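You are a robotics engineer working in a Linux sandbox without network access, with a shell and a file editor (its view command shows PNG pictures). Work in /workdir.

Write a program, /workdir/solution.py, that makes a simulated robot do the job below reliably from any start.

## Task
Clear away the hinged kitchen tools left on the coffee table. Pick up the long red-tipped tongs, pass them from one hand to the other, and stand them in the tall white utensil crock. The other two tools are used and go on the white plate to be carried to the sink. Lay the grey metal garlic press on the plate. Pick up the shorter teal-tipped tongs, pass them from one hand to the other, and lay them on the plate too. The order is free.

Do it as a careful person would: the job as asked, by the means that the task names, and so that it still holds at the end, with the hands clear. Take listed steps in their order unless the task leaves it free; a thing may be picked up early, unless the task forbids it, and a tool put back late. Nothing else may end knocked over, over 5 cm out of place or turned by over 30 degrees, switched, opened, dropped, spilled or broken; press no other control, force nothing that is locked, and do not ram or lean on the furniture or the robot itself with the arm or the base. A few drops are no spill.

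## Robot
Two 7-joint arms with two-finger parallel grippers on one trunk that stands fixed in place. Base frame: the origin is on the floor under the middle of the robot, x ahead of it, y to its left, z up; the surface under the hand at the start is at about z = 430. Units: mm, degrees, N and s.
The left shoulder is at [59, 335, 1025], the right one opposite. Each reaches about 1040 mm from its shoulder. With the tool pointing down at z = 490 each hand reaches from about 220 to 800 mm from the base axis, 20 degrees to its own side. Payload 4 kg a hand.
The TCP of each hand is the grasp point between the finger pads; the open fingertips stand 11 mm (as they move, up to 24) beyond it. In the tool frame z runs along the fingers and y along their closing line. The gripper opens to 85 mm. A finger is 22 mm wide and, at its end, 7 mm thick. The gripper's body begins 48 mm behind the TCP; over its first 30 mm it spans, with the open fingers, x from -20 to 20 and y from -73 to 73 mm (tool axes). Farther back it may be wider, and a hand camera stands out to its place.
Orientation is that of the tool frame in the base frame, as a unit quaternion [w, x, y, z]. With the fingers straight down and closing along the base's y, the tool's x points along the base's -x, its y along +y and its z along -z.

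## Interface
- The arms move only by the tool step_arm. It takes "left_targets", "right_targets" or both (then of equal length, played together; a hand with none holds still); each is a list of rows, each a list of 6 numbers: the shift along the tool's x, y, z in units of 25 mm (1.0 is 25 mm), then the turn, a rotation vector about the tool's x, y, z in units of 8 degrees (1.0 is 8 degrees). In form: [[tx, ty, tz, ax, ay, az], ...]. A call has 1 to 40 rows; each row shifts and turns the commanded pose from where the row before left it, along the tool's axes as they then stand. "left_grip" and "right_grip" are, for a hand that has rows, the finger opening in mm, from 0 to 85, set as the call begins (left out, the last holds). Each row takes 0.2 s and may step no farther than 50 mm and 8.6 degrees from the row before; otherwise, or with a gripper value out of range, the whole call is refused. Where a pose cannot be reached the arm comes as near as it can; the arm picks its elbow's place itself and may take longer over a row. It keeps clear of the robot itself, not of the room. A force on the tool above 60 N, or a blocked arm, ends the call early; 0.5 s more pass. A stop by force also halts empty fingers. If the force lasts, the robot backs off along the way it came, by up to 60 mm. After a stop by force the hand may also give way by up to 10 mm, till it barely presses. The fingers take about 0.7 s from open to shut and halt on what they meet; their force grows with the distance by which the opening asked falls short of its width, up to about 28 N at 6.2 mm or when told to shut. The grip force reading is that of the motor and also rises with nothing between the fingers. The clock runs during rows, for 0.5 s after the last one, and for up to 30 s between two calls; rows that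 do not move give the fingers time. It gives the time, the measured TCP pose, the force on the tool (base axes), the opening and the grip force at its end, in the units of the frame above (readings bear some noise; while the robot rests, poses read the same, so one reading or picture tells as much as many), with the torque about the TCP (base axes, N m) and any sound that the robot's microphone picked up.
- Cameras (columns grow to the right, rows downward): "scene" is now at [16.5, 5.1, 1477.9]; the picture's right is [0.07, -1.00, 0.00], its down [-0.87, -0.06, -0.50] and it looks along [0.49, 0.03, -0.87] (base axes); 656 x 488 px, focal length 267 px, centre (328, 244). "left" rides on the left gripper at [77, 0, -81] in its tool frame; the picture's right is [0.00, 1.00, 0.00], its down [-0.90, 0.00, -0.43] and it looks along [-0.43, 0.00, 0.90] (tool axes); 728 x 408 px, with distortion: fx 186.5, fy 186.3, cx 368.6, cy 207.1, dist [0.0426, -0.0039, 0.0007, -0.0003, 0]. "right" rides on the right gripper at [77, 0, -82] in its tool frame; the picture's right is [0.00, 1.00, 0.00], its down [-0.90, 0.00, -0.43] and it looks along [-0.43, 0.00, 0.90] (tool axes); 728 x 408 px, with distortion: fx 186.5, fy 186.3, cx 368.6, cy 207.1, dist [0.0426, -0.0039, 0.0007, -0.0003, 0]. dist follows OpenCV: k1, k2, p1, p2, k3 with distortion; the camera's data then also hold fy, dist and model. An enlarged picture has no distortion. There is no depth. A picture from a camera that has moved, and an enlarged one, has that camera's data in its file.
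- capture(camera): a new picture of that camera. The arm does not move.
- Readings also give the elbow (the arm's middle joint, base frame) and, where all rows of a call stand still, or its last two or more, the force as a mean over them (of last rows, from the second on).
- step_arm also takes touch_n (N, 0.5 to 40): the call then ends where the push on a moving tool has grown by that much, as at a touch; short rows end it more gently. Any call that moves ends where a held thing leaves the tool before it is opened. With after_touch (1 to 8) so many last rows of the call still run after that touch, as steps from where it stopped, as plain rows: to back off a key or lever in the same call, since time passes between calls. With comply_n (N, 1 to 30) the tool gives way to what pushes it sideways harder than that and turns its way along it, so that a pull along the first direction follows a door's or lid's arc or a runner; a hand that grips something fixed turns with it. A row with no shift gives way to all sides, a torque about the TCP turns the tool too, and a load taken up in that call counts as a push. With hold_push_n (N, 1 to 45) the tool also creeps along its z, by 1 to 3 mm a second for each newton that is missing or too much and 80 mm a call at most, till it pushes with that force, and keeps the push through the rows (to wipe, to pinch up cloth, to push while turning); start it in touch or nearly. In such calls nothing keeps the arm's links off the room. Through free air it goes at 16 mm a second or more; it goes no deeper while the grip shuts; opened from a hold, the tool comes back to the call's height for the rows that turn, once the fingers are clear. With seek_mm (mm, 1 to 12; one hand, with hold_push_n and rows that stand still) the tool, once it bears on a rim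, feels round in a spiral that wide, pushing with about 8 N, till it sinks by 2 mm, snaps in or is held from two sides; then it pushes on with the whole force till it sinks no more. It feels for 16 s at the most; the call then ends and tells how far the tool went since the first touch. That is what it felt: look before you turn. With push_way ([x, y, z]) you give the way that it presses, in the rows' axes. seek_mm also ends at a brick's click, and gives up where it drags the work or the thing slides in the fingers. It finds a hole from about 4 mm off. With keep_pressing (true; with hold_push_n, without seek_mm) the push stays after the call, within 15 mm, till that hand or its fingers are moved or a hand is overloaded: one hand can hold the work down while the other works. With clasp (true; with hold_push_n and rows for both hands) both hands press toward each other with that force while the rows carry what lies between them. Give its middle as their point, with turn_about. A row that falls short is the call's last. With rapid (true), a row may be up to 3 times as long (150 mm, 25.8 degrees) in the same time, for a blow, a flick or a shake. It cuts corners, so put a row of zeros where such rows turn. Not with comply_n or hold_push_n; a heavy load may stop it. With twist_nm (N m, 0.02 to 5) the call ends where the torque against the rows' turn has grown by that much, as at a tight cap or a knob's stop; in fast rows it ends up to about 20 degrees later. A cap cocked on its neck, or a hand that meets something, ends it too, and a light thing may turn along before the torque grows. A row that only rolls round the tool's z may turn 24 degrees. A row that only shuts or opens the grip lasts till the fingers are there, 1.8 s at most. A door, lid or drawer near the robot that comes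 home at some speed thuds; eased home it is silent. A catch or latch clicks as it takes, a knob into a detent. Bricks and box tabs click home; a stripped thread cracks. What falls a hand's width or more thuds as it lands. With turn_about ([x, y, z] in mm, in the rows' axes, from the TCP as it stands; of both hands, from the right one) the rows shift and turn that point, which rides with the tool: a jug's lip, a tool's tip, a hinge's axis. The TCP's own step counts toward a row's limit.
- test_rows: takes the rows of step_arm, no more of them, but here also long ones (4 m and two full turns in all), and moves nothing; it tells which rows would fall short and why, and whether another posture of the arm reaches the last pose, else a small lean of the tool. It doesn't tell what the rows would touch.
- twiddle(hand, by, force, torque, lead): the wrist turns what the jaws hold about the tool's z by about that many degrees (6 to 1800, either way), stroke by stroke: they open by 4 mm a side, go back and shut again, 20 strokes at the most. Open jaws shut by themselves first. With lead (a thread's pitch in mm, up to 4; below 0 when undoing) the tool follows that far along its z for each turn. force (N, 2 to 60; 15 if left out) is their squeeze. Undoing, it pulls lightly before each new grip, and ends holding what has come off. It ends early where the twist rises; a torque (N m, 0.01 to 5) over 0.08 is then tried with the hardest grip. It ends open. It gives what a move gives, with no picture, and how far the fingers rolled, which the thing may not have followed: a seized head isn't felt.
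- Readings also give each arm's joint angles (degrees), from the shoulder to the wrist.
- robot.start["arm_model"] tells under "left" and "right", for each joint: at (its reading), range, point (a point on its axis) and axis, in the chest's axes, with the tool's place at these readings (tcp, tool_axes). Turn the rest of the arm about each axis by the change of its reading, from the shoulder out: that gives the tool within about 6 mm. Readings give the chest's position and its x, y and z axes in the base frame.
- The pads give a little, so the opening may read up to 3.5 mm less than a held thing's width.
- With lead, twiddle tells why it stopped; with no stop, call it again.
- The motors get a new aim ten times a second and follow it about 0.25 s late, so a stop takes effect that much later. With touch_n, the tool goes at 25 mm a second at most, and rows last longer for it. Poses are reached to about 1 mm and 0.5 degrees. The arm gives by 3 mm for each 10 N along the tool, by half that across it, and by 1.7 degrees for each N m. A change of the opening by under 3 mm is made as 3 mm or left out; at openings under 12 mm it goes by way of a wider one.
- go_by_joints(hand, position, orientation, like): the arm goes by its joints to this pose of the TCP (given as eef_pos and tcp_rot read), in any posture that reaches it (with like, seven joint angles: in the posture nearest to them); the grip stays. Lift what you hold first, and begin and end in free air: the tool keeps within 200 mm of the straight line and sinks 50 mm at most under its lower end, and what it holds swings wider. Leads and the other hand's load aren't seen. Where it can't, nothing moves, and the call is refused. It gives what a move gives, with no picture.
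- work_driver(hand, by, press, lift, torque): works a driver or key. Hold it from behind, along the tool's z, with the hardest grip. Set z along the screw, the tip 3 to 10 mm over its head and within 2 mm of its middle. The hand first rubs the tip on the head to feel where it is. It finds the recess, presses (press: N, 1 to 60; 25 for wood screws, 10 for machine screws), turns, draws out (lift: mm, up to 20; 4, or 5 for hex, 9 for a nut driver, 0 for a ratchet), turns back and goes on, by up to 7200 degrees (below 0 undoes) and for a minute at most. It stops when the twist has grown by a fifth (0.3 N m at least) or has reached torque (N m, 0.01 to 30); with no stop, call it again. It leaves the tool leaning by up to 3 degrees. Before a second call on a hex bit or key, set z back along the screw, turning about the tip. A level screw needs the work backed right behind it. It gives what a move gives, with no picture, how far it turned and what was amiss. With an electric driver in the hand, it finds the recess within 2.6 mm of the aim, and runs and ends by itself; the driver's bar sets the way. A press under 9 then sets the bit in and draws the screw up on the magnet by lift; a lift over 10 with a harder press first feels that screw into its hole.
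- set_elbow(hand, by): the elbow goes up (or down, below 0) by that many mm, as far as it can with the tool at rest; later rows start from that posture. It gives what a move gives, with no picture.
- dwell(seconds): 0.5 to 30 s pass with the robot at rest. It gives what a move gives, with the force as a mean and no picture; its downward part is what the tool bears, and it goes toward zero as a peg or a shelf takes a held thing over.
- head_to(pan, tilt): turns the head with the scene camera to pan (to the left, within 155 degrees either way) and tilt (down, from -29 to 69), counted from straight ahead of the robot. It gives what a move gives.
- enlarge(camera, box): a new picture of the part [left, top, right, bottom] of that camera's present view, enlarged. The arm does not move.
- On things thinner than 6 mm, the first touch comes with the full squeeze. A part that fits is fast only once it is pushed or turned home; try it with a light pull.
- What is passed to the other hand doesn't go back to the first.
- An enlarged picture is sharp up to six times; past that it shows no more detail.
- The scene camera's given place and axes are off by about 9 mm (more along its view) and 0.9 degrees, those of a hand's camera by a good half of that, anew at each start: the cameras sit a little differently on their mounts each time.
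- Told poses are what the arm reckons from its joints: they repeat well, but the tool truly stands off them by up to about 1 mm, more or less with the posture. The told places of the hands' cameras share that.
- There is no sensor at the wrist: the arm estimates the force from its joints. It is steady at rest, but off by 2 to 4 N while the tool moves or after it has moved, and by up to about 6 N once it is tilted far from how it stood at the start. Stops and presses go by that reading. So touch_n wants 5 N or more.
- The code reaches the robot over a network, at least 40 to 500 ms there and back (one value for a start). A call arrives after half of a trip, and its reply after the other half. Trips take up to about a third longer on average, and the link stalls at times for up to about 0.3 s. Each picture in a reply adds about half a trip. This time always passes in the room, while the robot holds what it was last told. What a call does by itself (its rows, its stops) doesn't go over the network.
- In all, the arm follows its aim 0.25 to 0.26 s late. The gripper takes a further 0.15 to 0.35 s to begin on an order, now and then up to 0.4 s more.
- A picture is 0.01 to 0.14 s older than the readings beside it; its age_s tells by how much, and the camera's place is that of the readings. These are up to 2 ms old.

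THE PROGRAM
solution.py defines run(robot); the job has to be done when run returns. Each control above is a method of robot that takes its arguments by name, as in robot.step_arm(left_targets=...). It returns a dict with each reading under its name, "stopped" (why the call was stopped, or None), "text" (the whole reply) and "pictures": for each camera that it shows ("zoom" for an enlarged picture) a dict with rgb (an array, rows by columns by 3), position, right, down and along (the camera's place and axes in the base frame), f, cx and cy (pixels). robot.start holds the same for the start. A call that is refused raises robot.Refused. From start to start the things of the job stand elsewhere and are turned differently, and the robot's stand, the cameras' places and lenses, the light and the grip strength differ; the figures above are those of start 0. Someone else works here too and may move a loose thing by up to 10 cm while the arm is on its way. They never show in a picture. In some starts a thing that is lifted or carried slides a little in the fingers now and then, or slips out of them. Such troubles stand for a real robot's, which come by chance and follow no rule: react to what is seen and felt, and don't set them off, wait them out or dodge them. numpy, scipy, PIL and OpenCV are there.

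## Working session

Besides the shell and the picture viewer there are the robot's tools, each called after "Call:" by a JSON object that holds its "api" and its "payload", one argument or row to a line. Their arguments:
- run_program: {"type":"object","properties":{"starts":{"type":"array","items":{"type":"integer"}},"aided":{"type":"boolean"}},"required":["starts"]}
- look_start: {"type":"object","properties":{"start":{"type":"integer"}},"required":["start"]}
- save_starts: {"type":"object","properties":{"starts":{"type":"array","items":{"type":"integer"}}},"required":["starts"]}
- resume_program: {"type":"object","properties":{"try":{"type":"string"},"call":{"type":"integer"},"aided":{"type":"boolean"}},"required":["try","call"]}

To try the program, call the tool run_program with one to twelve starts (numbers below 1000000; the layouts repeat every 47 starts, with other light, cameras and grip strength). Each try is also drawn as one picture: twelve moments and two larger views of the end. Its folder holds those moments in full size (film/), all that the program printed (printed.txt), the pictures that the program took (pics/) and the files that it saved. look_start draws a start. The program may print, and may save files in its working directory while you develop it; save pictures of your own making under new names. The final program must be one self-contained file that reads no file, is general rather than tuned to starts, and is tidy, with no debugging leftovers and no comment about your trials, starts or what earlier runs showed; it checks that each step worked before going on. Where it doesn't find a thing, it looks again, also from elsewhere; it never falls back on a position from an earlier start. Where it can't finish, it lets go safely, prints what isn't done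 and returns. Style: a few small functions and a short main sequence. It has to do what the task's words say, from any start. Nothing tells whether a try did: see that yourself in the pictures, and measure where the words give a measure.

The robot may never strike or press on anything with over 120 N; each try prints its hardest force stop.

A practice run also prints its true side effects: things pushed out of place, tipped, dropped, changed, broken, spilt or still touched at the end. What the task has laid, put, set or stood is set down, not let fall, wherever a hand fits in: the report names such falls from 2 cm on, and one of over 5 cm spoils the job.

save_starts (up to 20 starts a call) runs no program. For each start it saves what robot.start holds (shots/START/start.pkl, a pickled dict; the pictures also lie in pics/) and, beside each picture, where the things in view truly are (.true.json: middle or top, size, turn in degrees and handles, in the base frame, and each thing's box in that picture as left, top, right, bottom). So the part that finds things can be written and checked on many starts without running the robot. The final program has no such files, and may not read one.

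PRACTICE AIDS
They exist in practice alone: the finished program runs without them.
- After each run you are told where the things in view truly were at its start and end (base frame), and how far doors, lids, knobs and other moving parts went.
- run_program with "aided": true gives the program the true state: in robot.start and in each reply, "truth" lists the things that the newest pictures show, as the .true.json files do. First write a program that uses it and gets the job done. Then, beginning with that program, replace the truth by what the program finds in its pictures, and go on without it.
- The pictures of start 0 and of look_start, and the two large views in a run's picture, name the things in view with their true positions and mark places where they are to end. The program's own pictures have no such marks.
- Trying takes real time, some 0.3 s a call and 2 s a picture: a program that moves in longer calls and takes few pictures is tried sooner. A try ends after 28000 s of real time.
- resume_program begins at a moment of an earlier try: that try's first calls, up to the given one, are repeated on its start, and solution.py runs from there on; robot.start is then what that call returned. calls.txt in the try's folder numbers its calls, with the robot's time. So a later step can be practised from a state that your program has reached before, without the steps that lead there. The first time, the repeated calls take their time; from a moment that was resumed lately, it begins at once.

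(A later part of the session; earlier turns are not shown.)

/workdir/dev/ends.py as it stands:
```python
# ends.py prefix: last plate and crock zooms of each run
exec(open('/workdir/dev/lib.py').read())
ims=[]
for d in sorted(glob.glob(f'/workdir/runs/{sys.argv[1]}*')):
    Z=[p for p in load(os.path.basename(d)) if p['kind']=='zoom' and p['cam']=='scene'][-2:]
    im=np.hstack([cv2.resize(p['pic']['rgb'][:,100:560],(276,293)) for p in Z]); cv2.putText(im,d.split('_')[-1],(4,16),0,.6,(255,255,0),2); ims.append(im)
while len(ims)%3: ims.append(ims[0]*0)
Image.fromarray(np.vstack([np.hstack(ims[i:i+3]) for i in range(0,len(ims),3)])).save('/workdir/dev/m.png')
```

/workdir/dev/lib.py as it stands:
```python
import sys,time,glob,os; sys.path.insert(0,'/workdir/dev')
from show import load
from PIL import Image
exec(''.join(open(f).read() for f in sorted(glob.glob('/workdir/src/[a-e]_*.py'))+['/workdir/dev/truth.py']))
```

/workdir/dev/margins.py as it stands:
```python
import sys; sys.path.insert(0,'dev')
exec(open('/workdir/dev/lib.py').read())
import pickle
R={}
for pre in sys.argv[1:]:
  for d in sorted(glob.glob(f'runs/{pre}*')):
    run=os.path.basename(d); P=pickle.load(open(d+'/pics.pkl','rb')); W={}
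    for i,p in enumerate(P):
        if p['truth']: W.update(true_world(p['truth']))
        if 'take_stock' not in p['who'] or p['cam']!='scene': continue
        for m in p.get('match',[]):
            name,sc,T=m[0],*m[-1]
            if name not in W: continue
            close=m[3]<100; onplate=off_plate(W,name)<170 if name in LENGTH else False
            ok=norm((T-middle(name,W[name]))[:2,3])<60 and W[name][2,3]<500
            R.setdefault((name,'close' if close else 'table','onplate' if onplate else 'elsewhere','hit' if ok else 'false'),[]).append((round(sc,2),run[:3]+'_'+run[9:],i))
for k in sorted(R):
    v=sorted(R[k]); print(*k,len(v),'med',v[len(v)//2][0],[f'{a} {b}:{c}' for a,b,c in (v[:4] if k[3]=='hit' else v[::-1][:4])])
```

Call:
{"api": "run_program", "payload": {
  "starts": [47,48,51,52,55,56,57,59,63,64,65,44],
  "aided": true
}}

```text
start 47: the program ran to its end; ended at 228 s after 140 calls; force stops 0; side effects: none; picture: runs/017_start47/film.png
truly, at the start (base frame, mm): kitchen tongs middle [689.0, 161.0, 439.0], turned 111.0 degrees; utensil crock middle [870.0, -4.0, 515.0], turned -73.0 degrees; garlic press middle [676.0, -44.0, 442.0], turned -107.0 degrees; serving plate middle [549.0, -264.0, 442.0], turned -87.0 degrees; pastry tongs middle [507.0, 40.0, 439.0], turned -94.0 degrees; kitchen tongs arm middle [674.0, 194.0, 439.0], turned to -0.0 degrees (shut 0.0, open 14.0); book Country Kitchens middle [629.0, 460.0, 442.0], turned 84.0 degrees
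truly, at the end (base frame, mm): kitchen tongs middle [853.0, -28.0, 557.0], turned 116.0 degrees; utensil crock middle [870.0, -4.0, 515.0], turned -73.0 degrees; garlic press middle [547.0, -241.0, 453.0], turned -82.0 degrees; serving plate middle [549.0, -264.0, 442.0], turned -87.0 degrees; pastry tongs middle [550.0, -280.0, 459.0], turned -82.0 degrees; book Country Kitchens middle [629.0, 460.0, 442.0], turned 84.0 degrees; pastry tongs arm middle [556.0, -308.0, 460.0], turned to -0.0 degrees (shut 0.0, open 14.0); garlic press lever middle [529.0, -244.0, 466.0], turned to -0.0 degrees (shut 0.0, open 150.0)
truly, parts that move: kitchen tongs arm turns from 0 (shut) to 14 (open) degrees: -0 at the start, -0 to 13.5 on the way, -0 at the end; garlic press lever turns from 0 (shut) to 150 (open) degrees: -0 at the start, -0 to -0 on the way, -0 at the end; pastry tongs arm turns from 0 (shut) to 14 (open) degrees: -0 at the start, -0 to 13.5 on the way, -0 at the end
All three tools are cleared away.

start 48: the program ran to its end; ended at 234 s after 136 calls; force stops 0; side effects: none; picture: runs/017_start48/film.png
truly, at the start (base frame, mm): kitchen tongs middle [629.0, 226.0, 439.0], turned -172.0 degrees; utensil crock middle [914.0, 154.0, 515.0], turned 10.0 degrees; garlic press middle [611.0, 51.0, 442.0], turned 90.0 degrees; serving plate middle [699.0, -190.0, 442.0], turned -31.0 degrees; pastry tongs middle [729.0, 322.0, 439.0], turned 177.0 degrees; garlic press lever middle [629.0, 51.0, 457.0], turned to -0.0 degrees (shut 0.0, open 150.0)
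truly, at the end (base frame, mm): kitchen tongs middle [901.0, 126.0, 558.0], turned 124.0 degrees; utensil crock middle [914.0, 154.0, 515.0], turned 10.0 degrees; garlic press middle [706.0, -209.0, 452.0], turned 103.0 degrees; serving plate middle [697.0, -191.0, 442.0], turned -32.0 degrees; pastry tongs middle [679.0, -128.0, 463.0], turned -79.0 degrees; book Country Kitchens middle [590.0, 551.0, 442.0], turned 84.0 degrees; succulent middle [800.0, 541.0, 482.0], turned 0.0 degrees
truly, parts that move: garlic press lever turns from 0 (shut) to 150 (open) degrees: -0 at the start, -0 to -0 on the way, -0 at the end; pastry tongs arm turns from 0 (shut) to 14 (open) degrees: -0 at the start, -0 to 13.5 on the way, -0 at the end; kitchen tongs arm turns from 0 (shut) to 14 (open) degrees: -0 at the start, -0 to 13.5 on the way, -0 at the end
All three tools are cleared away.

start 51: the program ran to its end; ended at 268 s after 135 calls; force stops 0; side effects: none; picture: runs/017_start51/film.png
truly, at the start (base frame, mm): kitchen tongs middle [605.0, 212.0, 439.0], turned 0.0 degrees; utensil crock middle [823.0, 152.0, 515.0], turned 177.0 degrees; garlic press middle [592.0, 17.0, 442.0], turned 78.0 degrees; serving plate middle [791.0, -242.0, 442.0], turned -49.0 degrees; pastry tongs middle [476.0, 221.0, 439.0], turned 157.0 degrees; garlic press lever middle [610.0, 13.0, 457.0], turned to -0.0 degrees (shut 0.0, open 150.0); kitchen tongs arm middle [640.0, 214.0, 439.0], turned to -0.0 degrees (shut 0.0, open 14.0); jar candle middle [800.0, 277.0, 475.0], turned 0.0 degrees; pastry tongs arm middle [449.0, 230.0, 439.0], turned to -0.0 degrees (shut 0.0, open 14.0)
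truly, at the end (base frame, mm): kitchen tongs middle [814.0, 122.0, 557.0], turned 132.0 degrees; utensil crock middle [823.0, 152.0, 515.0], turned 177.0 degrees; garlic press middle [794.0, -262.0, 452.0], turned 98.0 degrees; serving plate middle [791.0, -242.0, 442.0], turned -49.0 degrees; pastry tongs middle [782.0, -195.0, 461.0], turned -85.0 degrees; book Country Kitchens middle [540.0, 497.0, 442.0], turned 84.0 degrees; succulent middle [750.0, 487.0, 482.0], turned 0.0 degrees
truly, parts that move: garlic press lever turns from 0 (shut) to 150 (open) degrees: -0 at the start, -0 to -0 on the way, -0 at the end; kitchen tongs arm turns from 0 (shut) to 14 (open) degrees: -0 at the start, -0 to 13.5 on the way, -0 at the end; pastry tongs arm turns from 0 (shut) to 14 (open) degrees: -0 at the start, -0 to 13.5 on the way, -0 at the end
All three tools are cleared away.

start 52: the program ran to its end; ended at 248 s after 136 calls; force stops 0; side effects: none; picture: runs/017_start52/film.png
truly, at the start (base frame, mm): kitchen tongs middle [670.0, 152.0, 439.0], turned -11.0 degrees; utensil crock middle [922.0, 103.0, 515.0], turned 11.0 degrees; garlic press middle [573.0, -58.0, 442.0], turned -79.0 degrees; serving plate middle [842.0, -234.0, 442.0], turned 6.0 degrees; pastry tongs middle [520.0, 124.0, 439.0], turned 130.0 degrees; garlic press lever middle [555.0, -62.0, 457.0], turned to -0.0 degrees (shut 0.0, open 150.0)
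truly, at the end (base frame, mm): kitchen tongs middle [906.0, 77.0, 557.0], turned 121.0 degrees; utensil crock middle [922.0, 103.0, 515.0], turned 11.0 degrees; garlic press middle [836.0, -215.0, 452.0], turned -83.0 degrees; serving plate middle [842.0, -234.0, 442.0], turned 5.0 degrees; pastry tongs middle [846.0, -260.0, 459.0], turned -83.0 degrees; book Country Kitchens middle [645.0, 460.0, 442.0], turned 84.0 degrees
truly, parts that move: garlic press lever turns from 0 (shut) to 150 (open) degrees: -0 at the start, -0 to -0 on the way, -0 at the end; kitchen tongs arm turns from 0 (shut) to 14 (open) degrees: -0 at the start, -0 to 13.5 on the way, -0 at the end; pastry tongs arm turns from 0 (shut) to 14 (open) degrees: -0 at the start, -0 to 13.5 on the way, -0 at the end
All three tools are cleared away.

start 55: the program ran to its end; ended at 232 s after 137 calls; force stops 0; side effects: none; picture: runs/017_start55/film.png
truly, at the start (base frame, mm): kitchen tongs middle [636.0, 238.0, 439.0], turned 18.0 degrees; utensil crock middle [810.0, 96.0, 515.0], turned 80.0 degrees; garlic press middle [610.0, -9.0, 442.0], turned -84.0 degrees; serving plate middle [555.0, -214.0, 442.0], turned 113.0 degrees; pastry tongs middle [481.0, 180.0, 439.0], turned -149.0 degrees; garlic press lever middle [592.0, -11.0, 457.0], turned to -0.0 degrees (shut 0.0, open 150.0)
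truly, at the end (base frame, mm): kitchen tongs middle [797.0, 69.0, 557.0], turned 126.0 degrees; utensil crock middle [810.0, 96.0, 515.0], turned 79.0 degrees; garlic press middle [549.0, -193.0, 452.0], turned -76.0 degrees; serving plate middle [555.0, -214.0, 442.0], turned 113.0 degrees; pastry tongs middle [557.0, -233.0, 459.0], turned -76.0 degrees; book Country Kitchens middle [538.0, 510.0, 442.0], turned 84.0 degrees; pastry tongs arm middle [565.0, -259.0, 460.0], turned to -0.0 degrees (shut 0.0, open 14.0); succulent middle [748.0, 500.0, 482.0], turned 0.0 degrees; garlic press lever middle [531.0, -199.0, 465.0], turned to -0.0 degrees (shut 0.0, open 150.0)
truly, parts that move: garlic press lever turns from 0 (shut) to 150 (open) degrees: -0 at the start, -0 to 0.1 on the way, -0 at the end; kitchen tongs arm turns from 0 (shut) to 14 (open) degrees: -0 at the start, -0 to 13.5 on the way, -0 at the end; pastry tongs arm turns from 0 (shut) to 14 (open) degrees: -0 at the start, -0 to 13.5 on the way, -0 at the end
All three tools are cleared away.

start 56: the program ran to its end; ended at 245 s after 133 calls; force stops 0; side effects: none; picture: runs/017_start56/film.png
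truly, at the start (base frame, mm): kitchen tongs middle [672.0, 300.0, 439.0], turned 86.0 degrees; utensil crock middle [929.0, 94.0, 515.0], turned 2.0 degrees; garlic press middle [710.0, 112.0, 442.0], turned 142.0 degrees; serving plate middle [688.0, -168.0, 442.0], turned -83.0 degrees; pastry tongs middle [533.0, 132.0, 439.0], turned -137.0 degrees
truly, at the end (base frame, mm): kitchen tongs middle [914.0, 68.0, 557.0], turned 122.0 degrees; utensil crock middle [929.0, 94.0, 515.0], turned 2.0 degrees; garlic press middle [692.0, -189.0, 453.0], turned 105.0 degrees; serving plate middle [688.0, -168.0, 442.0], turned -83.0 degrees; pastry tongs middle [673.0, -122.0, 461.0], turned -76.0 degrees; book Country Kitchens middle [652.0, 510.0, 442.0], turned 84.0 degrees
truly, parts that move: kitchen tongs arm turns from 0 (shut) to 14 (open) degrees: -0 at the start, -0 to 13.5 on the way, -0 at the end; garlic press lever turns from 0 (shut) to 150 (open) degrees: -0 at the start, -0 to -0 on the way, -0 at the end; pastry tongs arm turns from 0 (shut) to 14 (open) degrees: -0 at the start, -0 to 13.5 on the way, -0 at the end
All three tools are cleared away.

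start 57: the program ran to its end; ended at 247 s after 136 calls; force stops 0; side effects: none; picture: runs/017_start57/film.png
truly, at the start (base frame, mm): kitchen tongs middle [631.0, 273.0, 439.0], turned -1.0 degrees; utensil crock middle [874.0, 224.0, 515.0], turned -42.0 degrees; garlic press middle [770.0, 85.0, 442.0], turned -97.0 degrees; serving plate middle [654.0, -131.0, 442.0], turned -151.0 degrees; pastry tongs middle [528.0, 224.0, 439.0], turned 161.0 degrees
truly, at the end (base frame, mm): kitchen tongs middle [860.0, 198.0, 557.0], turned 124.0 degrees; utensil crock middle [874.0, 224.0, 515.0], turned -42.0 degrees; garlic press middle [648.0, -111.0, 452.0], turned -81.0 degrees; serving plate middle [654.0, -131.0, 442.0], turned -151.0 degrees; pastry tongs middle [655.0, -148.0, 459.0], turned -80.0 degrees; book Country Kitchens middle [640.0, 608.0, 442.0], turned 84.0 degrees
truly, parts that move: pastry tongs arm turns from 0 (shut) to 14 (open) degrees: -0 at the start, -0 to 13.5 on the way, -0 at the end; kitchen tongs arm turns from 0 (shut) to 14 (open) degrees: -0 at the start, -0 to 13.5 on the way, -0 at the end; garlic press lever turns from 0 (shut) to 150 (open) degrees: -0 at the start, -0 to -0 on the way, -0 at the end
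All three tools are cleared away.

start 59: the program ran to its end; ended at 285 s after 157 calls; force stops 0; side effects: none; picture: runs/017_start59/film.png
truly, at the start (base frame, mm): kitchen tongs middle [580.0, 180.0, 439.0], turned 156.0 degrees; utensil crock middle [874.0, -161.0, 515.0], turned 45.0 degrees; garlic press middle [724.0, 85.0, 442.0], turned -16.0 degrees; serving plate middle [598.0, -268.0, 442.0], turned -77.0 degrees; pastry tongs middle [446.0, 156.0, 439.0], turned 0.0 degrees
truly, at the end (base frame, mm): kitchen tongs middle [853.0, -184.0, 558.0], turned 109.0 degrees; utensil crock middle [874.0, -161.0, 515.0], turned 45.0 degrees; garlic press middle [596.0, -246.0, 453.0], turned -83.0 degrees; serving plate middle [598.0, -268.0, 442.0], turned -77.0 degrees; pastry tongs middle [595.0, -285.0, 459.0], turned -83.0 degrees; book Country Kitchens middle [517.0, 460.0, 442.0], turned 84.0 degrees; pastry tongs arm middle [600.0, -313.0, 460.0], turned to -0.0 degrees (shut 0.0, open 14.0); succulent middle [727.0, 450.0, 482.0], turned 0.0 degrees; garlic press lever middle [577.0, -248.0, 466.0], turned to -0.0 degrees (shut 0.0, open 150.0)
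truly, parts that move: kitchen tongs arm turns from 0 (shut) to 14 (open) degrees: -0 at the start, -0 to 13.5 on the way, -0 at the end; garlic press lever turns from 0 (shut) to 150 (open) degrees: -0 at the start, -0 to -0 on the way, -0 at the end; pastry tongs arm turns from 0 (shut) to 14 (open) degrees: -0 at the start, -0 to 13.5 on the way, -0 at the end
All three tools are cleared away.

start 63: the program ran to its end; ended at 265 s after 135 calls; force stops 0; side effects: none; picture: runs/017_start63/film.png
truly, at the start (base frame, mm): kitchen tongs middle [655.0, 330.0, 439.0], turned 0.0 degrees; utensil crock middle [859.0, 248.0, 515.0], turned -128.0 degrees; garlic press middle [475.0, 152.0, 442.0], turned -163.0 degrees; serving plate middle [627.0, -154.0, 442.0], turned -36.0 degrees; pastry tongs middle [562.0, 289.0, 439.0], turned -8.0 degrees; garlic press lever middle [469.0, 169.0, 457.0], turned to -0.0 degrees (shut 0.0, open 150.0)
truly, at the end (base frame, mm): kitchen tongs middle [847.0, 221.0, 557.0], turned 130.0 degrees; utensil crock middle [859.0, 248.0, 515.0], turned -128.0 degrees; garlic press middle [634.0, -174.0, 452.0], turned 108.0 degrees; serving plate middle [627.0, -154.0, 442.0], turned -37.0 degrees; pastry tongs middle [609.0, -109.0, 461.0], turned -74.0 degrees; book Country Kitchens middle [590.0, 615.0, 442.0], turned 84.0 degrees; succulent middle [800.0, 605.0, 482.0], turned 0.0 degrees
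truly, parts that move: garlic press lever turns from 0 (shut) to 150 (open) degrees: -0 at the start, -0 to 0.1 on the way, -0 at the end; pastry tongs arm turns from 0 (shut) to 14 (open) degrees: -0 at the start, -0 to 13.5 on the way, -0 at the end; kitchen tongs arm turns from 0 (shut) to 14 (open) degrees: -0 at the start, -0 to 13.5 on the way, -0 at the end
All three tools are cleared away.

start 64: the program ran to its end; ended at 250 s after 138 calls; force stops 0; side effects: none; picture: runs/017_start64/film.png
truly, at the start (base frame, mm): kitchen tongs middle [658.0, 198.0, 439.0], turned 6.0 degrees; utensil crock middle [882.0, 33.0, 515.0], turned -100.0 degrees; garlic press middle [497.0, 91.0, 437.0], turned 89.0 degrees; serving plate middle [639.0, -154.0, 442.0], turned 98.0 degrees; pastry tongs middle [477.0, 295.0, 439.0], turned -176.0 degrees; succulent middle [747.0, 550.0, 482.0], turned 0.0 degrees; book Country Kitchens middle [537.0, 560.0, 442.0], turned 84.0 degrees; jar candle middle [797.0, 340.0, 475.0], turned 0.0 degrees
truly, at the end (base frame, mm): kitchen tongs middle [869.0, 5.0, 557.0], turned 126.0 degrees; utensil crock middle [882.0, 33.0, 515.0], turned -100.0 degrees; garlic press middle [648.0, -168.0, 451.0], turned 108.0 degrees; serving plate middle [639.0, -154.0, 442.0], turned 98.0 degrees; pastry tongs middle [619.0, -101.0, 462.0], turned -76.0 degrees; book Country Kitchens middle [537.0, 560.0, 442.0], turned 84.0 degrees; succulent middle [747.0, 550.0, 482.0], turned 0.0 degrees
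truly, parts that move: pastry tongs arm turns from 0 (shut) to 14 (open) degrees: -0 at the start, -0 to 13.5 on the way, -0 at the end; garlic press lever turns from 0 (shut) to 150 (open) degrees: -0 at the start, -0 to -0 on the way, -0 at the end; kitchen tongs arm turns from 0 (shut) to 14 (open) degrees: -0 at the start, -0 to 13.5 on the way, -0 at the end
All three tools are cleared away.

start 65: the program ran to its end; ended at 287 s after 138 calls; force stops 0; side effects: none; picture: runs/017_start65/film.png
truly, at the start (base frame, mm): kitchen tongs middle [610.0, 298.0, 439.0], turned -156.0 degrees; utensil crock middle [849.0, 103.0, 515.0], turned 162.0 degrees; garlic press middle [526.0, 76.0, 442.0], turned -104.0 degrees; serving plate middle [595.0, -163.0, 442.0], turned 72.0 degrees; pastry tongs middle [487.0, 250.0, 439.0], turned -178.0 degrees; succulent middle [749.0, 550.0, 482.0], turned 0.0 degrees; jar candle middle [799.0, 340.0, 475.0], turned 0.0 degrees; kitchen tongs arm middle [578.0, 282.0, 439.0], turned to -0.0 degrees (shut 0.0, open 14.0); book Country Kitchens middle [539.0, 560.0, 442.0], turned 84.0 degrees
truly, at the end (base frame, mm): kitchen tongs middle [838.0, 76.0, 557.0], turned 130.0 degrees; utensil crock middle [849.0, 103.0, 515.0], turned 162.0 degrees; garlic press middle [585.0, -143.0, 452.0], turned -72.0 degrees; serving plate middle [595.0, -163.0, 442.0], turned 72.0 degrees; pastry tongs middle [598.0, -180.0, 459.0], turned -72.0 degrees; book Country Kitchens middle [539.0, 560.0, 442.0], turned 84.0 degrees; succulent middle [749.0, 550.0, 482.0], turned 0.0 degrees; pastry tongs arm middle [609.0, -206.0, 460.0], turned to -0.0 degrees (shut 0.0, open 14.0)
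truly, parts that move: kitchen tongs arm turns from 0 (shut) to 14 (open) degrees: -0 at the start, -0 to 13.5 on the way, -0 at the end; pastry tongs arm turns from 0 (shut) to 14 (open) degrees: -0 at the start, -0 to 13.5 on the way, -0 at the end; garlic press lever turns from 0 (shut) to 150 (open) degrees: -0 at the start, -0 to 0.1 on the way, -0 at the end
All three tools are cleared away.

start 44: the program ran to its end; ended at 247 s after 135 calls; force stops 0; side effects: none; picture: runs/017_start44/film.png
truly, at the start (base frame, mm): kitchen tongs middle [707.0, 229.0, 439.0], turned 0.0 degrees; utensil crock middle [873.0, -134.0, 515.0], turned 77.0 degrees; garlic press middle [509.0, 50.0, 442.0], turned -144.0 degrees; serving plate middle [650.0, -208.0, 442.0], turned 0.0 degrees; pastry tongs middle [546.0, 247.0, 439.0], turned -159.0 degrees; garlic press lever middle [499.0, 64.0, 457.0], turned to -0.0 degrees (shut 0.0, open 150.0)
truly, at the end (base frame, mm): kitchen tongs middle [857.0, -159.0, 557.0], turned 117.0 degrees; utensil crock middle [873.0, -134.0, 515.0], turned 77.0 degrees; garlic press middle [651.0, -185.0, 453.0], turned -78.0 degrees; serving plate middle [650.0, -208.0, 442.0], turned 0.0 degrees; pastry tongs middle [650.0, -225.0, 459.0], turned -78.0 degrees; book Country Kitchens middle [590.0, 482.0, 442.0], turned 84.0 degrees; pastry tongs arm middle [658.0, -252.0, 460.0], turned to -0.0 degrees (shut 0.0, open 14.0); succulent middle [800.0, 472.0, 482.0], turned 0.0 degrees; garlic press lever middle [632.0, -190.0, 466.0], turned to -0.0 degrees (shut 0.0, open 150.0)
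truly, parts that move: garlic press lever turns from 0 (shut) to 150 (open) degrees: -0 at the start, -0 to -0 on the way, -0 at the end; pastry tongs arm turns from 0 (shut) to 14 (open) degrees: -0 at the start, -0 to 13.5 on the way, -0 at the end; kitchen tongs arm turns from 0 (shut) to 14 (open) degrees: -0 at the start, -0 to 13.5 on the way, -0 at the end
All three tools are cleared away.
```

```bash
cd /workdir && sh dev/sum.sh 017 | cut -c1-260 | head -80; for d in runs/017*; do grep -A1 "grip<pass_over" $d/log.txt | grep -v "^--" | python3 -c "
import sys,re
L=sys.stdin.read().split('\n')
for a,b in zip(L[0::2],L[1::2]):
    print('$(basename $d)', re.search(r' ([lr]) n1',a).group(1), re.search(r' g([\d.]+/\d+)',a).group(1), re.findall(r'IN\[([^\]]*)\]',a), '->', re.findall(r'IN\[([^\]]*)\]',b))
"; done | grep pas; python3 dev/ends.py 017; python3 dev/margins.py 017
```

```text
== 017_start44
   63 swing<park<pass_over<clear_away SWING
   STOCK scene 0.89 0.58 0.53 0.86 0.60 0.51 0.53 | red -1,-5,0 tea -5,10,-3 gar -49,-1,-180 pla -6,6 cro -11,4 | tall [[839, 2
   STOCK scene 0.26 0.58 0.53 0.85 0.54 0.52 0.53 | red up tea -1,16,-3 gar -45,7,177 pla -2,12 cro -7,10 | tall [[843, 264], [
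== 017_start47
   49 follow<try_route<travel<approach MOVED[pastry tongs [507, 40, 439]->[501, -19, 439] y-78 t1]
   50 _picture<approach<pick<clear_away MOVED[pastry tongs [501, -19, 439]->[501, -29, 439] y-75 t1]
   AGAIN tea 0.65 moved 88 err -3,10,-5
   51 feasible<try_route<travel<approach MOVED[pastry tongs [501, -29, 439]->[500, -41, 439] y-72 t1]
   AGAIN tea 0.64 moved 36 err -3,-1,0
   STOCK scene 0.81 0.65 0.68 0.75 0.57 0.63 0.58 | red -0,3,0 tea -5,5,-2 gar -39,-59,-8 pla -5,2 cro -6,-2 | tall [[883, 236]
   STOCK scene 0.31 0.65 0.67 0.75 0.52 0.63 0.58 | red up tea -5,5,-2 gar -39,-59,-8 pla -5,2 cro -8,-2 | tall [[882, 236], [8
== 017_start48
   35 follow<try_route<travel<lay SLIDE garr [66, 0, 21, -165]->[67, 1, 17, -171]
   56 follow<try_route<travel<pass_over SLIDE pasl [-122, 0, 24, -3]->[-121, 1, 44, -11]
   LOAD 0.68 slid 24 hinge [-123.    0.   42.] a-11
== 017_start51
   31 follow<try_route<travel<lay SLIDE garr [85, 1, 25, -165]->[82, 0, 36, -163]
== 017_start52
   AGAIN gar 0.74 moved 14 err 14,4,-2
   LOAD 0.60 slid 34 hinge [-125.    0.   53.] a-16
   75 follow<try_route<travel<lay SLIDE pasr [-17, 0, 8, 37]->[-16, 0, 8, 41]
   STOCK scene 0.80 0.54 0.65 0.82 0.62 0.60 0.53 | red -4,-3,-1 tea -4,-7,2 gar -50,-1,173 pla -8,-2 cro -4,-5 | tall [[908, 2
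   STOCK scene 0.28 0.56 0.72 0.83 0.55 0.59 0.54 | red up tea 2,1,-1 gar -46,3,173 pla -4,2 cro 0,1 | tall [[913, 241], [874, 
== 017_start55
   55 follow<try_route<travel<pass_over SLIDE pasl [-123, -1, 19, 0]->[-123, 1, 30, -5]
   LOAD 0.55 slid 22 hinge [-137.   -0.   39.] a-7
== 017_start56
   LOAD 0.77 slid 34 hinge [-124.    0.   52.] a-15
== 017_start57
   99 follow<try_route<travel<pass_over SLIDE kitl [-133, -1, 18, 0]->[-132, -1, 24, -1]
== 017_start59
   STOCK scene 0.82 0.73 0.95 0.86 0.62 0.05 0.04 | red 34,20,0 tea 36,15,0 gar 40,17,-2 pla 28,20 cro 32,13 | tall [[815, 257]
   AGAIN gar 0.87 moved 48 err -3,1,0
   24 follow<try_route<travel<approach MOVED[garlic press [724, 85, 442]->[774, 59, 442] y-30 t0]
   25 _picture<approach<pick<clear_away MOVED[garlic press [774, 59, 442]->[809, 38, 442] y-44 t0]
   AGAIN gar 0.69 moved 138 err -3,3,0
   STOCK scene 0.83 0.72 0.87 0.86 0.62 0.05 0.04 | red 34,20,0 tea 36,15,0 gar 38,17,0 pla 28,20 cro 32,13 | tall [[815, 257],
   AGAIN gar 0.90 moved 42 err -0,-1,0
== 017_start63
== 017_start64
   56 follow<try_route<travel<pass_over SLIDE pasl [-124, -1, 18, 0]->[-124, 0, 28, -4]
== 017_start65
017_start44 r 12.4/23 ['pas l -123,-0,18 a0 o14', 'pas r -18,0,2 a37 o14'] -> ['pas r -18,0,2 a37 o14']
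017_start47 r 13.2/21 ['pas l -124,-0,18 a-0 o14', 'pas r -17,-1,7 a35 o14'] -> ['pas r -17,0,7 a35 o12']
017_start48 r 12.4/28 ['pas l -120,1,44 a-11 o14', 'pas r -18,-0,6 a35 o14'] -> ['pas r -18,-0,7 a35 o14']
017_start51 r 12.3/28 ['pas l -123,-0,19 a-1 o14', 'pas r -18,-1,8 a34 o14'] -> ['pas r -18,-1,8 a35 o14']
017_start52 r 13.2/25 ['pas l -121,-0,54 a-15 o14', 'pas r -17,-1,8 a37 o14'] -> ['pas r -17,-0,8 a37 o11']
017_start55 r 13.3/27 ['pas l -124,1,31 a-5 o14', 'pas r -15,0,8 a34 o14'] -> ['pas r -14,-1,8 a35 o11']
017_start56 r 12.8/44 ['pas l -121,-1,55 a-15 o14', 'pas r -17,0,8 a35 o14'] -> ['pas r -17,-0,8 a35 o14']
017_start57 r 13.1/38 ['pas l -122,-1,17 a1 o14', 'pas r -15,-0,5 a37 o14', 'gar r -122,-24,-10 a9 o-0'] -> ['pas r -15,-0,5 a37 o12', 'gar r -122,-24,-10 a9 o-0']
017_start59 r 12.4/44 ['pas l -125,1,17 a0 o14', 'pas r -18,0,4 a35 o14'] -> ['pas r -19,0,5 a35 o14']
017_start63 r 13.1/31 ['pas l -122,0,19 a-0 o14', 'pas r -16,1,7 a35 o14'] -> ['pas r -16,-0,7 a35 o12']
017_start64 r 12.4/42 ['pas l -124,1,28 a-4 o14', 'pas r -19,0,6 a34 o14'] -> ['pas r -19,-0,6 a35 o14']
017_start65 r 13.1/24 ['pas l -122,1,18 a0 o14', 'pas r -14,1,6 a35 o14'] -> ['pas r -14,-0,6 a36 o11']
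crock table elsewhere hit 49 med 0.6 ['0.49 017_64:3', '0.49 017_64:10', '0.5 017_55:27', '0.5 017_64:18']
garlic press close elsewhere false 13 med 0.06 ['0.39 017_55:5', '0.25 017_48:5', '0.24 017_52:5', '0.19 017_57:5']
garlic press close onplate false 2 med 0.63 ['0.63 017_47:31', '0.63 017_47:22']
garlic press close onplate hit 34 med 0.65 ['0.51 017_44:20', '0.52 017_44:29', '0.52 017_57:20', '0.52 017_57:29']
garlic press table elsewhere hit 13 med 0.91 ['0.85 017_44:3', '0.86 017_47:3', '0.86 017_65:3', '0.87 017_59:10']
garlic press table onplate hit 36 med 0.68 ['0.51 017_59:17', '0.53 017_44:18', '0.53 017_44:27', '0.53 017_57:18']
plate table elsewhere hit 49 med 0.81 ['0.71 017_64:18', '0.71 017_64:27', '0.72 017_64:10', '0.73 017_64:3']
red tongs table elsewhere false 12 med 0.27 ['0.31 017_57:27', '0.31 017_55:27', '0.31 017_47:29', '0.29 017_51:27']
red tongs table elsewhere hit 37 med 0.83 ['0.76 017_57:10', '0.77 017_57:3', '0.78 017_55:3', '0.78 017_57:18']
teal tongs close elsewhere false 25 med 0.11 ['0.22 017_65:12', '0.22 017_59:19', '0.22 017_57:12', '0.22 017_47:12']
teal tongs close onplate hit 24 med 0.54 ['0.52 017_48:20', '0.52 017_48:29', '0.52 017_59:36', '0.52 017_63:20']
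teal tongs table elsewhere hit 25 med 0.77 ['0.66 017_47:3', '0.66 017_47:10', '0.71 017_59:17', '0.72 017_52:3']
teal tongs table onplate hit 24 med 0.58 ['0.51 017_57:27', '0.52 017_48:18', '0.52 017_57:18', '0.53 017_48:27']
```

View /workdir/dev/m.png

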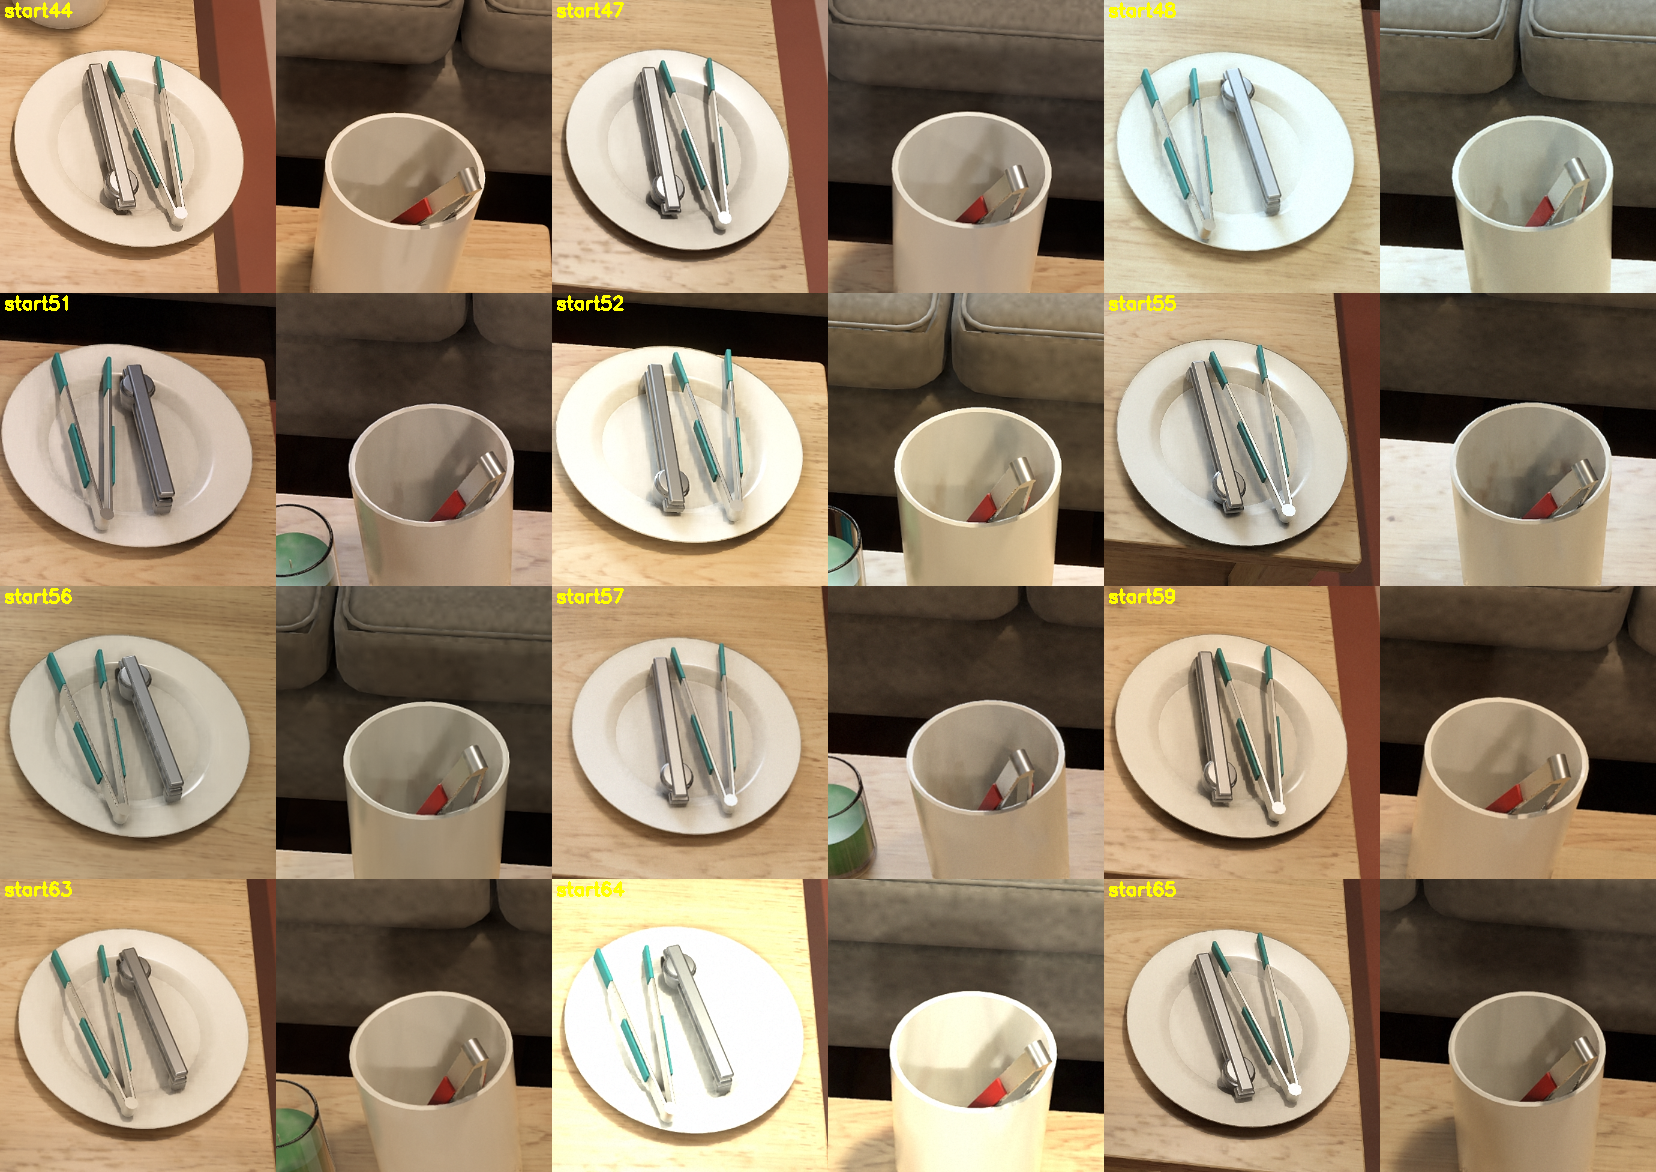

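```bash
cd /workdir && grep -B3 "slipped out" runs/0*/log.txt | grep -E "step_ar|go_by|slipped" | sed -E 's/ q\[[^]]*\]//; s/runs\///; s/\/log.txt//; s/ F\[[^]]*\]//' | cut -c1-330 | grep -B1 slipped | grep -v "^--" | tail -60
```

```text
010_start0- 55 step_ar follow<travel<pass_over<clear_tongs          t76 l n15 [551,45,509,24,-0,-0] g0.0/22 STOP stopped in row 5 (left hand): the held thing left the tool; the commanded pose is now the  | stopped in row 5 (left hand): the held thing left the tool; the commanded pose is now the measured one r4
010_start0:>>> the teal tongs slipped out of the left hand
010_start0-108 step_ar follow<travel<pass_over<clear_tongs          t151 l n36 [643,142,513,-54,0,-1] g0.0/10 STOP stopped in row 16 (left hand): the held thing left the tool; the commanded pose is now the | stopped in row 16 (left hand): the held thing left the tool; the commanded pose is now the measured one r8
010_start0:>>> the red tongs slipped out of the left hand
010_start32- 38 step_ar follow<travel<pass_over<clear_tongs          t60 l n5 [590,95,528,90,-0,0] g0.0/11 STOP stopped in row 5 (left hand): the held thing left the tool; the commanded pose is now the  | stopped in row 5 (left hand): the held thing left the tool; the commanded pose is now the measured one r4
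010_start32:>>> the teal tongs slipped out of the left hand
010_start32- 88 step_ar follow<pick<bring_nearer<clear_tongs         t138 l n3 [783,153,477,85,-10,0] g4.0/30 | left hand out of reach, approached as far as the arm can: row 2 (row 2: joint 4 at its end (1 is at the shoulder); short by 10.0 mm and 4.0 degrees) IN[kit l -162,3,22 a0 o-0] r4
010_start32:>>> the red tongs slipped out of the left hand
010_start32-106 step_ar follow<pick<bring_nearer<clear_tongs         t167 l n3 [786,154,475,78,-10,0] g4.0/29 | left hand out of reach, approached as far as the arm can: row 2 (row 2: joint 4 at its end (1 is at the shoulder); short by 12.0 mm and 5.0 degrees) IN[kit l -162,4,20 a1 o-0] r5
010_start32:>>> the red tongs slipped out of the left hand
010_start32-124 step_ar follow<pick<bring_nearer<clear_tongs         t195 l n3 [785,155,477,72,-10,0] g4.0/30 | left hand out of reach, approached as far as the arm can: row 2 (row 2: joint 4 at its end (1 is at the shoulder); short by 11.0 mm and 5.0 degrees) IN[kit l -162,5,22 a0 o2] r5
010_start32:>>> the red tongs slipped out of the left hand
010_start32-142 step_ar follow<pick<bring_nearer<clear_tongs         t223 l n3 [783,154,477,71,-9,-0] g4.0/29 | left hand out of reach, approached as far as the arm can: row 2 (row 2: joint 4 at its end (1 is at the shoulder); short by 11.0 mm and 4.0 degrees) IN[kit l -162,5,20 a0 o2] r5
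010_start32:>>> the red tongs slipped out of the left hand
010_start32-160 step_ar follow<pick<bring_nearer<clear_tongs         t252 l n3 [778,157,480,70,-8,-0] g4.0/29 | left hand out of reach, approached as far as the arm can: row 2 (row 2: joint 4 at its end (1 is at the shoulder); short by 7.0 mm and 3.0 degrees) IN[kit l -162,5,21 a0 o0] r5
010_start32:>>> the red tongs slipped out of the left hand
010_start7- 37 step_ar follow<pick<clear_tongs                      t57 l n3 [645,253,502,85,0,-1] g4.0/21 IN[pas l -127,4,23 a-0 o-0] r3
010_start7:>>> the teal tongs slipped out of the left hand
011_start32- 19 step_ar follow<pick<clear_away                       t34 r n3 [647,-110,502,-0,-0,-0] g0.0/24 STOP stopped in row 3 (right hand): the held thing left the tool; the commanded pose is now the | stopped in row 3 (right hand): the held thing left the tool; the commanded pose is now the measured one r4
011_start32:>>> the garlic press slipped out of the right hand
011_start32- 98 step_ar follow<pick<clear_away                       t162 l n4 [783,152,507,85,-24,-0] g0.0/26 STOP stopped in row 4 (left hand): the held thing left the tool; the commanded pose is now the  | stopped in row 4 (left hand): the held thing left the tool; the commanded pose is now the measured one r5
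011_start32:>>> the red tongs slipped out of the left hand
012_start0-178 step_ar follow<try_route<travel<lay                  t308 l n18 [590,8,498,9,-0,-0] g0.0/15 STOP stopped in row 4 (left hand): the held thing left the tool; the commanded pose is now the  | stopped in row 4 (left hand): the held thing left the tool; the commanded pose is now the measured one r3
012_start0:>>> the teal tongs slipped out of the left hand
012_start21- 21 step_ar follow<try_route<travel<lay                  t38 r n16 [599,-33,650,23,-0,-30] g0.0/24 STOP stopped in row 5 (right hand): the held thing left the tool; the commanded pose is now the | heard: thud | stopped in row 5 (right hand): the held thing left the tool; the commanded pose is now the measured one MOV
012_start21:>>> the garlic press slipped out of the right hand
013_start11- 59 step_ar follow<pick<clear_away                       t95 r n3 [573,26,502,27,0,-0] g0.0/16 STOP stopped in row 3 (right hand): the held thing left the tool; the commanded pose is now the | stopped in row 3 (right hand): the held thing left the tool; the commanded pose is now the measured one r5
013_start11:>>> the garlic press slipped out of the right hand
013_start12- 41 step_ar follow<pick<clear_away                       t62 r n3 [715,62,506,75,-8,-30] g0.0/18 STOP stopped in row 3 (right hand): the held thing left the tool; the commanded pose is now the | stopped in row 3 (right hand): the held thing left the tool; the commanded pose is now the measured one r4
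013_start12:>>> the garlic press slipped out of the right hand
015_start31- 97 step_ar follow<pick<clear_away                       t192 l n3 [762,298,505,89,-8,0] g0.0/33 STOP stopped in row 3 (left hand): the held thing left the tool; the commanded pose is now the  | stopped in row 3 (left hand): the held thing left the tool; the commanded pose is now the measured one r4
015_start31:>>> the red tongs slipped out of the left hand
015_start33- 30 step_ar follow<pick<clear_away                       t58 r n3 [490,78,505,-36,0,-15] g0.0/29 STOP stopped in row 3 (right hand): the held thing left the tool; the commanded pose is now the | stopped in row 3 (right hand): the held thing left the tool; the commanded pose is now the measured one r3
015_start33:>>> the garlic press slipped out of the right hand
015_start37- 29 step_ar follow<pick<clear_away                       t62 r n3 [498,-74,504,86,0,-30] g0.0/32 STOP stopped in row 3 (right hand): the held thing left the tool; the commanded pose is now the | stopped in row 3 (right hand): the held thing left the tool; the commanded pose is now the measured one r3
015_start37:>>> the garlic press slipped out of the right hand
016_start45- 98 step_ar follow<try_route<travel<pass_over            t188 l n38 [608,132,517,-29,-0,0] g0.0/17 STOP stopped in row 22 (left hand): the held thing left the tool; the commanded pose is now the | stopped in row 22 (left hand): the held thing left the tool; the commanded pose is now the measured one r13
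016_start45:>>> the red tongs slipped out of the left hand
016_start53-129 step_ar follow<try_route<travel<lay                  t240 l n26 [600,61,482,-90,0,-0] g0.0/22 r12
016_start53:>>> the red tongs slipped out of the left hand
```

```bash
cd /workdir && grep -rl "side effects" runs/*/*.txt | head; cat runs/012_start21/printed.txt; grep -n "thud" runs/012_start21/log.txt | cut -c1-700 | head -3; for p in 016 017; do echo $p; grep -h "follow<try_route<travel<lay\|follow<try_route<travel<pass_over\|travel<stand" runs/${p}_start44/log.txt | cut -c1-130; done
```

```text
the garlic press slipped out of the right hand
no way to grip the teal tongs
it found no way there; nothing moved
All three tools are cleared away.
24: 21 step_ar follow<try_route<travel<lay                  t38 r n16 [599,-33,650,23,-0,-30] F[2,-1,2] g0.0/24 q[33,62,3,101,-10,-14,2] STOP stopped in row 5 (right hand): the held thing left the tool; the commanded pose is now the | heard: thud | stopped in row 5 (right hand): the held thing left the tool; the commanded pose is now the measured one MOVED[garlic press [607, -27, 487]->[627, -25, 442] y-63 t0] r4
113: 95 step_ar grip<pick<clear_away                         t162 l n1 [588,78,457,115,-0,0] F[1,-1,1] g13.2/31 q[40,92,31,61,-53,40,-110] | heard: click, thud r7
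159:136 step_ar grip<pick<clear_away                         t233 l n1 [750,137,458,3,-0,-30] F[0,-1,3] g18.9/28 q[29,94,19,58,-25,3,-13] | heard: click, thud r6
016
 31 step_ar follow<try_route<travel<lay                  t61 r n11 [635,-184,517,12,0,0] F[1,0,-2] g16.0/24 q[23,83,19,64,-31,38,1
 34 step_ar follow<try_route<travel<lay                  t63 r n3 [645,-185,491,12,-0,-0] F[-1,1,-1] g16.0/24 q[22,86,19,60,-31,38
 55 step_ar follow<try_route<travel<pass_over            t100 l n24 [590,94,528,90,-0,-0] F[-1,-0,-0] g13.1/21 q[38,82,28,70,-47,4
 57 step_ar follow<try_route<travel<pass_over            t105 r n18 [370,-80,530,90,0,-48] F[-1,-0,-1] g60.5/0 q[-31,102,-37,110,3
 65 step_ar follow<try_route<travel<pass_over            t120 r n19 [589,-65,597,90,0,-35] F[-2,1,-0] g60.5/0 q[-17,89,-52,79,41,2
 74 step_ar follow<try_route<travel<lay                  t137 r n13 [569,-249,522,12,0,-35] F[-1,1,-0] g13.1/24 q[-8,85,-17,112,-4
 77 step_ar follow<try_route<travel<lay                  t139 r n3 [574,-253,497,12,-0,-35] F[-1,0,2] g13.1/24 q[-8,89,-16,108,-3,
 98 step_ar follow<try_route<travel<pass_over            t172 l n9 [589,99,528,90,0,0] F[-1,1,-2] g19.3/24 q[36,81,25,70,-43,38,-8
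100 step_ar follow<try_route<travel<pass_over            t177 r n18 [371,-79,530,90,-0,-48] F[-2,-0,0] g60.5/0 q[-26,99,-32,110,57
106 step_ar follow<try_route<travel<pass_over            t188 r n19 [590,-64,589,-90,-0,35] F[-1,0,-2] g60.5/0 q[8,76,-2,80,-63,37
114 test_ro feasible<try_route<travel<stand<clear_away   r ok r1
115 step_ar follow<try_route<travel<stand                t209 r n24 [795,-142,878,14,0,-69] F[-0,1,-1] g12.4/23 q[30,55,24,102,9,-
120 test_ro feasible<try_route<travel<stand<clear_away   r ok r1
121 step_ar follow<try_route<travel<stand                t217 r n3 [796,-155,879,13,0,-68] F[0,1,-1] g12.4/24 q[29,54,24,103,10,-4
017
 31 step_ar follow<try_route<travel<lay                  t61 r n11 [635,-182,516,13,0,-0] F[1,-0,-2] g15.7/24 q[23,82,18,64,-30,37
 34 step_ar follow<try_route<travel<lay                  t63 r n3 [646,-185,491,12,-0,-0] F[1,0,-1] g15.7/24 q[22,86,19,60,-31,38,
 55 step_ar follow<try_route<travel<pass_over            t99 l n24 [591,95,526,90,0,-0] F[-1,-1,0] g13.1/23 q[38,82,28,69,-47,40,-
 57 step_ar follow<try_route<travel<pass_over            t105 r n18 [371,-80,530,90,-0,-48] F[-1,-0,-1] g60.5/0 q[-30,102,-36,110,
 65 step_ar follow<try_route<travel<pass_over            t119 r n18 [590,-68,596,90,0,-35] F[-2,-0,-0] g60.5/0 q[-18,90,-52,79,41,
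 74 step_ar follow<try_route<travel<lay                  t136 r n14 [567,-250,522,13,0,-35] F[-0,1,-0] g12.4/24 q[-7,85,-16,112,-3
 77 step_ar follow<try_route<travel<lay                  t139 r n5 [570,-254,496,12,-0,-35] F[0,0,0] g12.4/24 q[-7,89,-15,109,-3,-
 98 step_ar follow<try_route<travel<pass_over            t174 l n10 [591,98,528,90,0,0] F[-1,-1,-2] g19.3/21 q[36,81,25,70,-43,38,
100 step_ar follow<try_route<travel<pass_over            t178 r n18 [370,-79,529,90,-0,-48] F[-2,0,-1] g60.5/0 q[-25,98,-30,110,60
106 step_ar follow<try_route<travel<pass_over            t189 r n19 [589,-65,585,-90,-1,35] F[-1,-1,-0] g60.5/0 q[6,76,-6,79,-59,3
114 test_ro feasible<try_route<travel<stand<clear_away   r ok r1
115 step_ar follow<try_route<travel<stand                t209 r n25 [796,-144,879,14,-0,-69] F[-1,1,-2] g12.4/23 q[30,56,25,102,9,
120 test_ro feasible<try_route<travel<stand<clear_away   r ok r1
121 step_ar follow<try_route<travel<stand                t216 r n3 [801,-152,877,14,0,-68] F[-0,0,-2] g12.4/23 q[29,55,24,101,10,-
```

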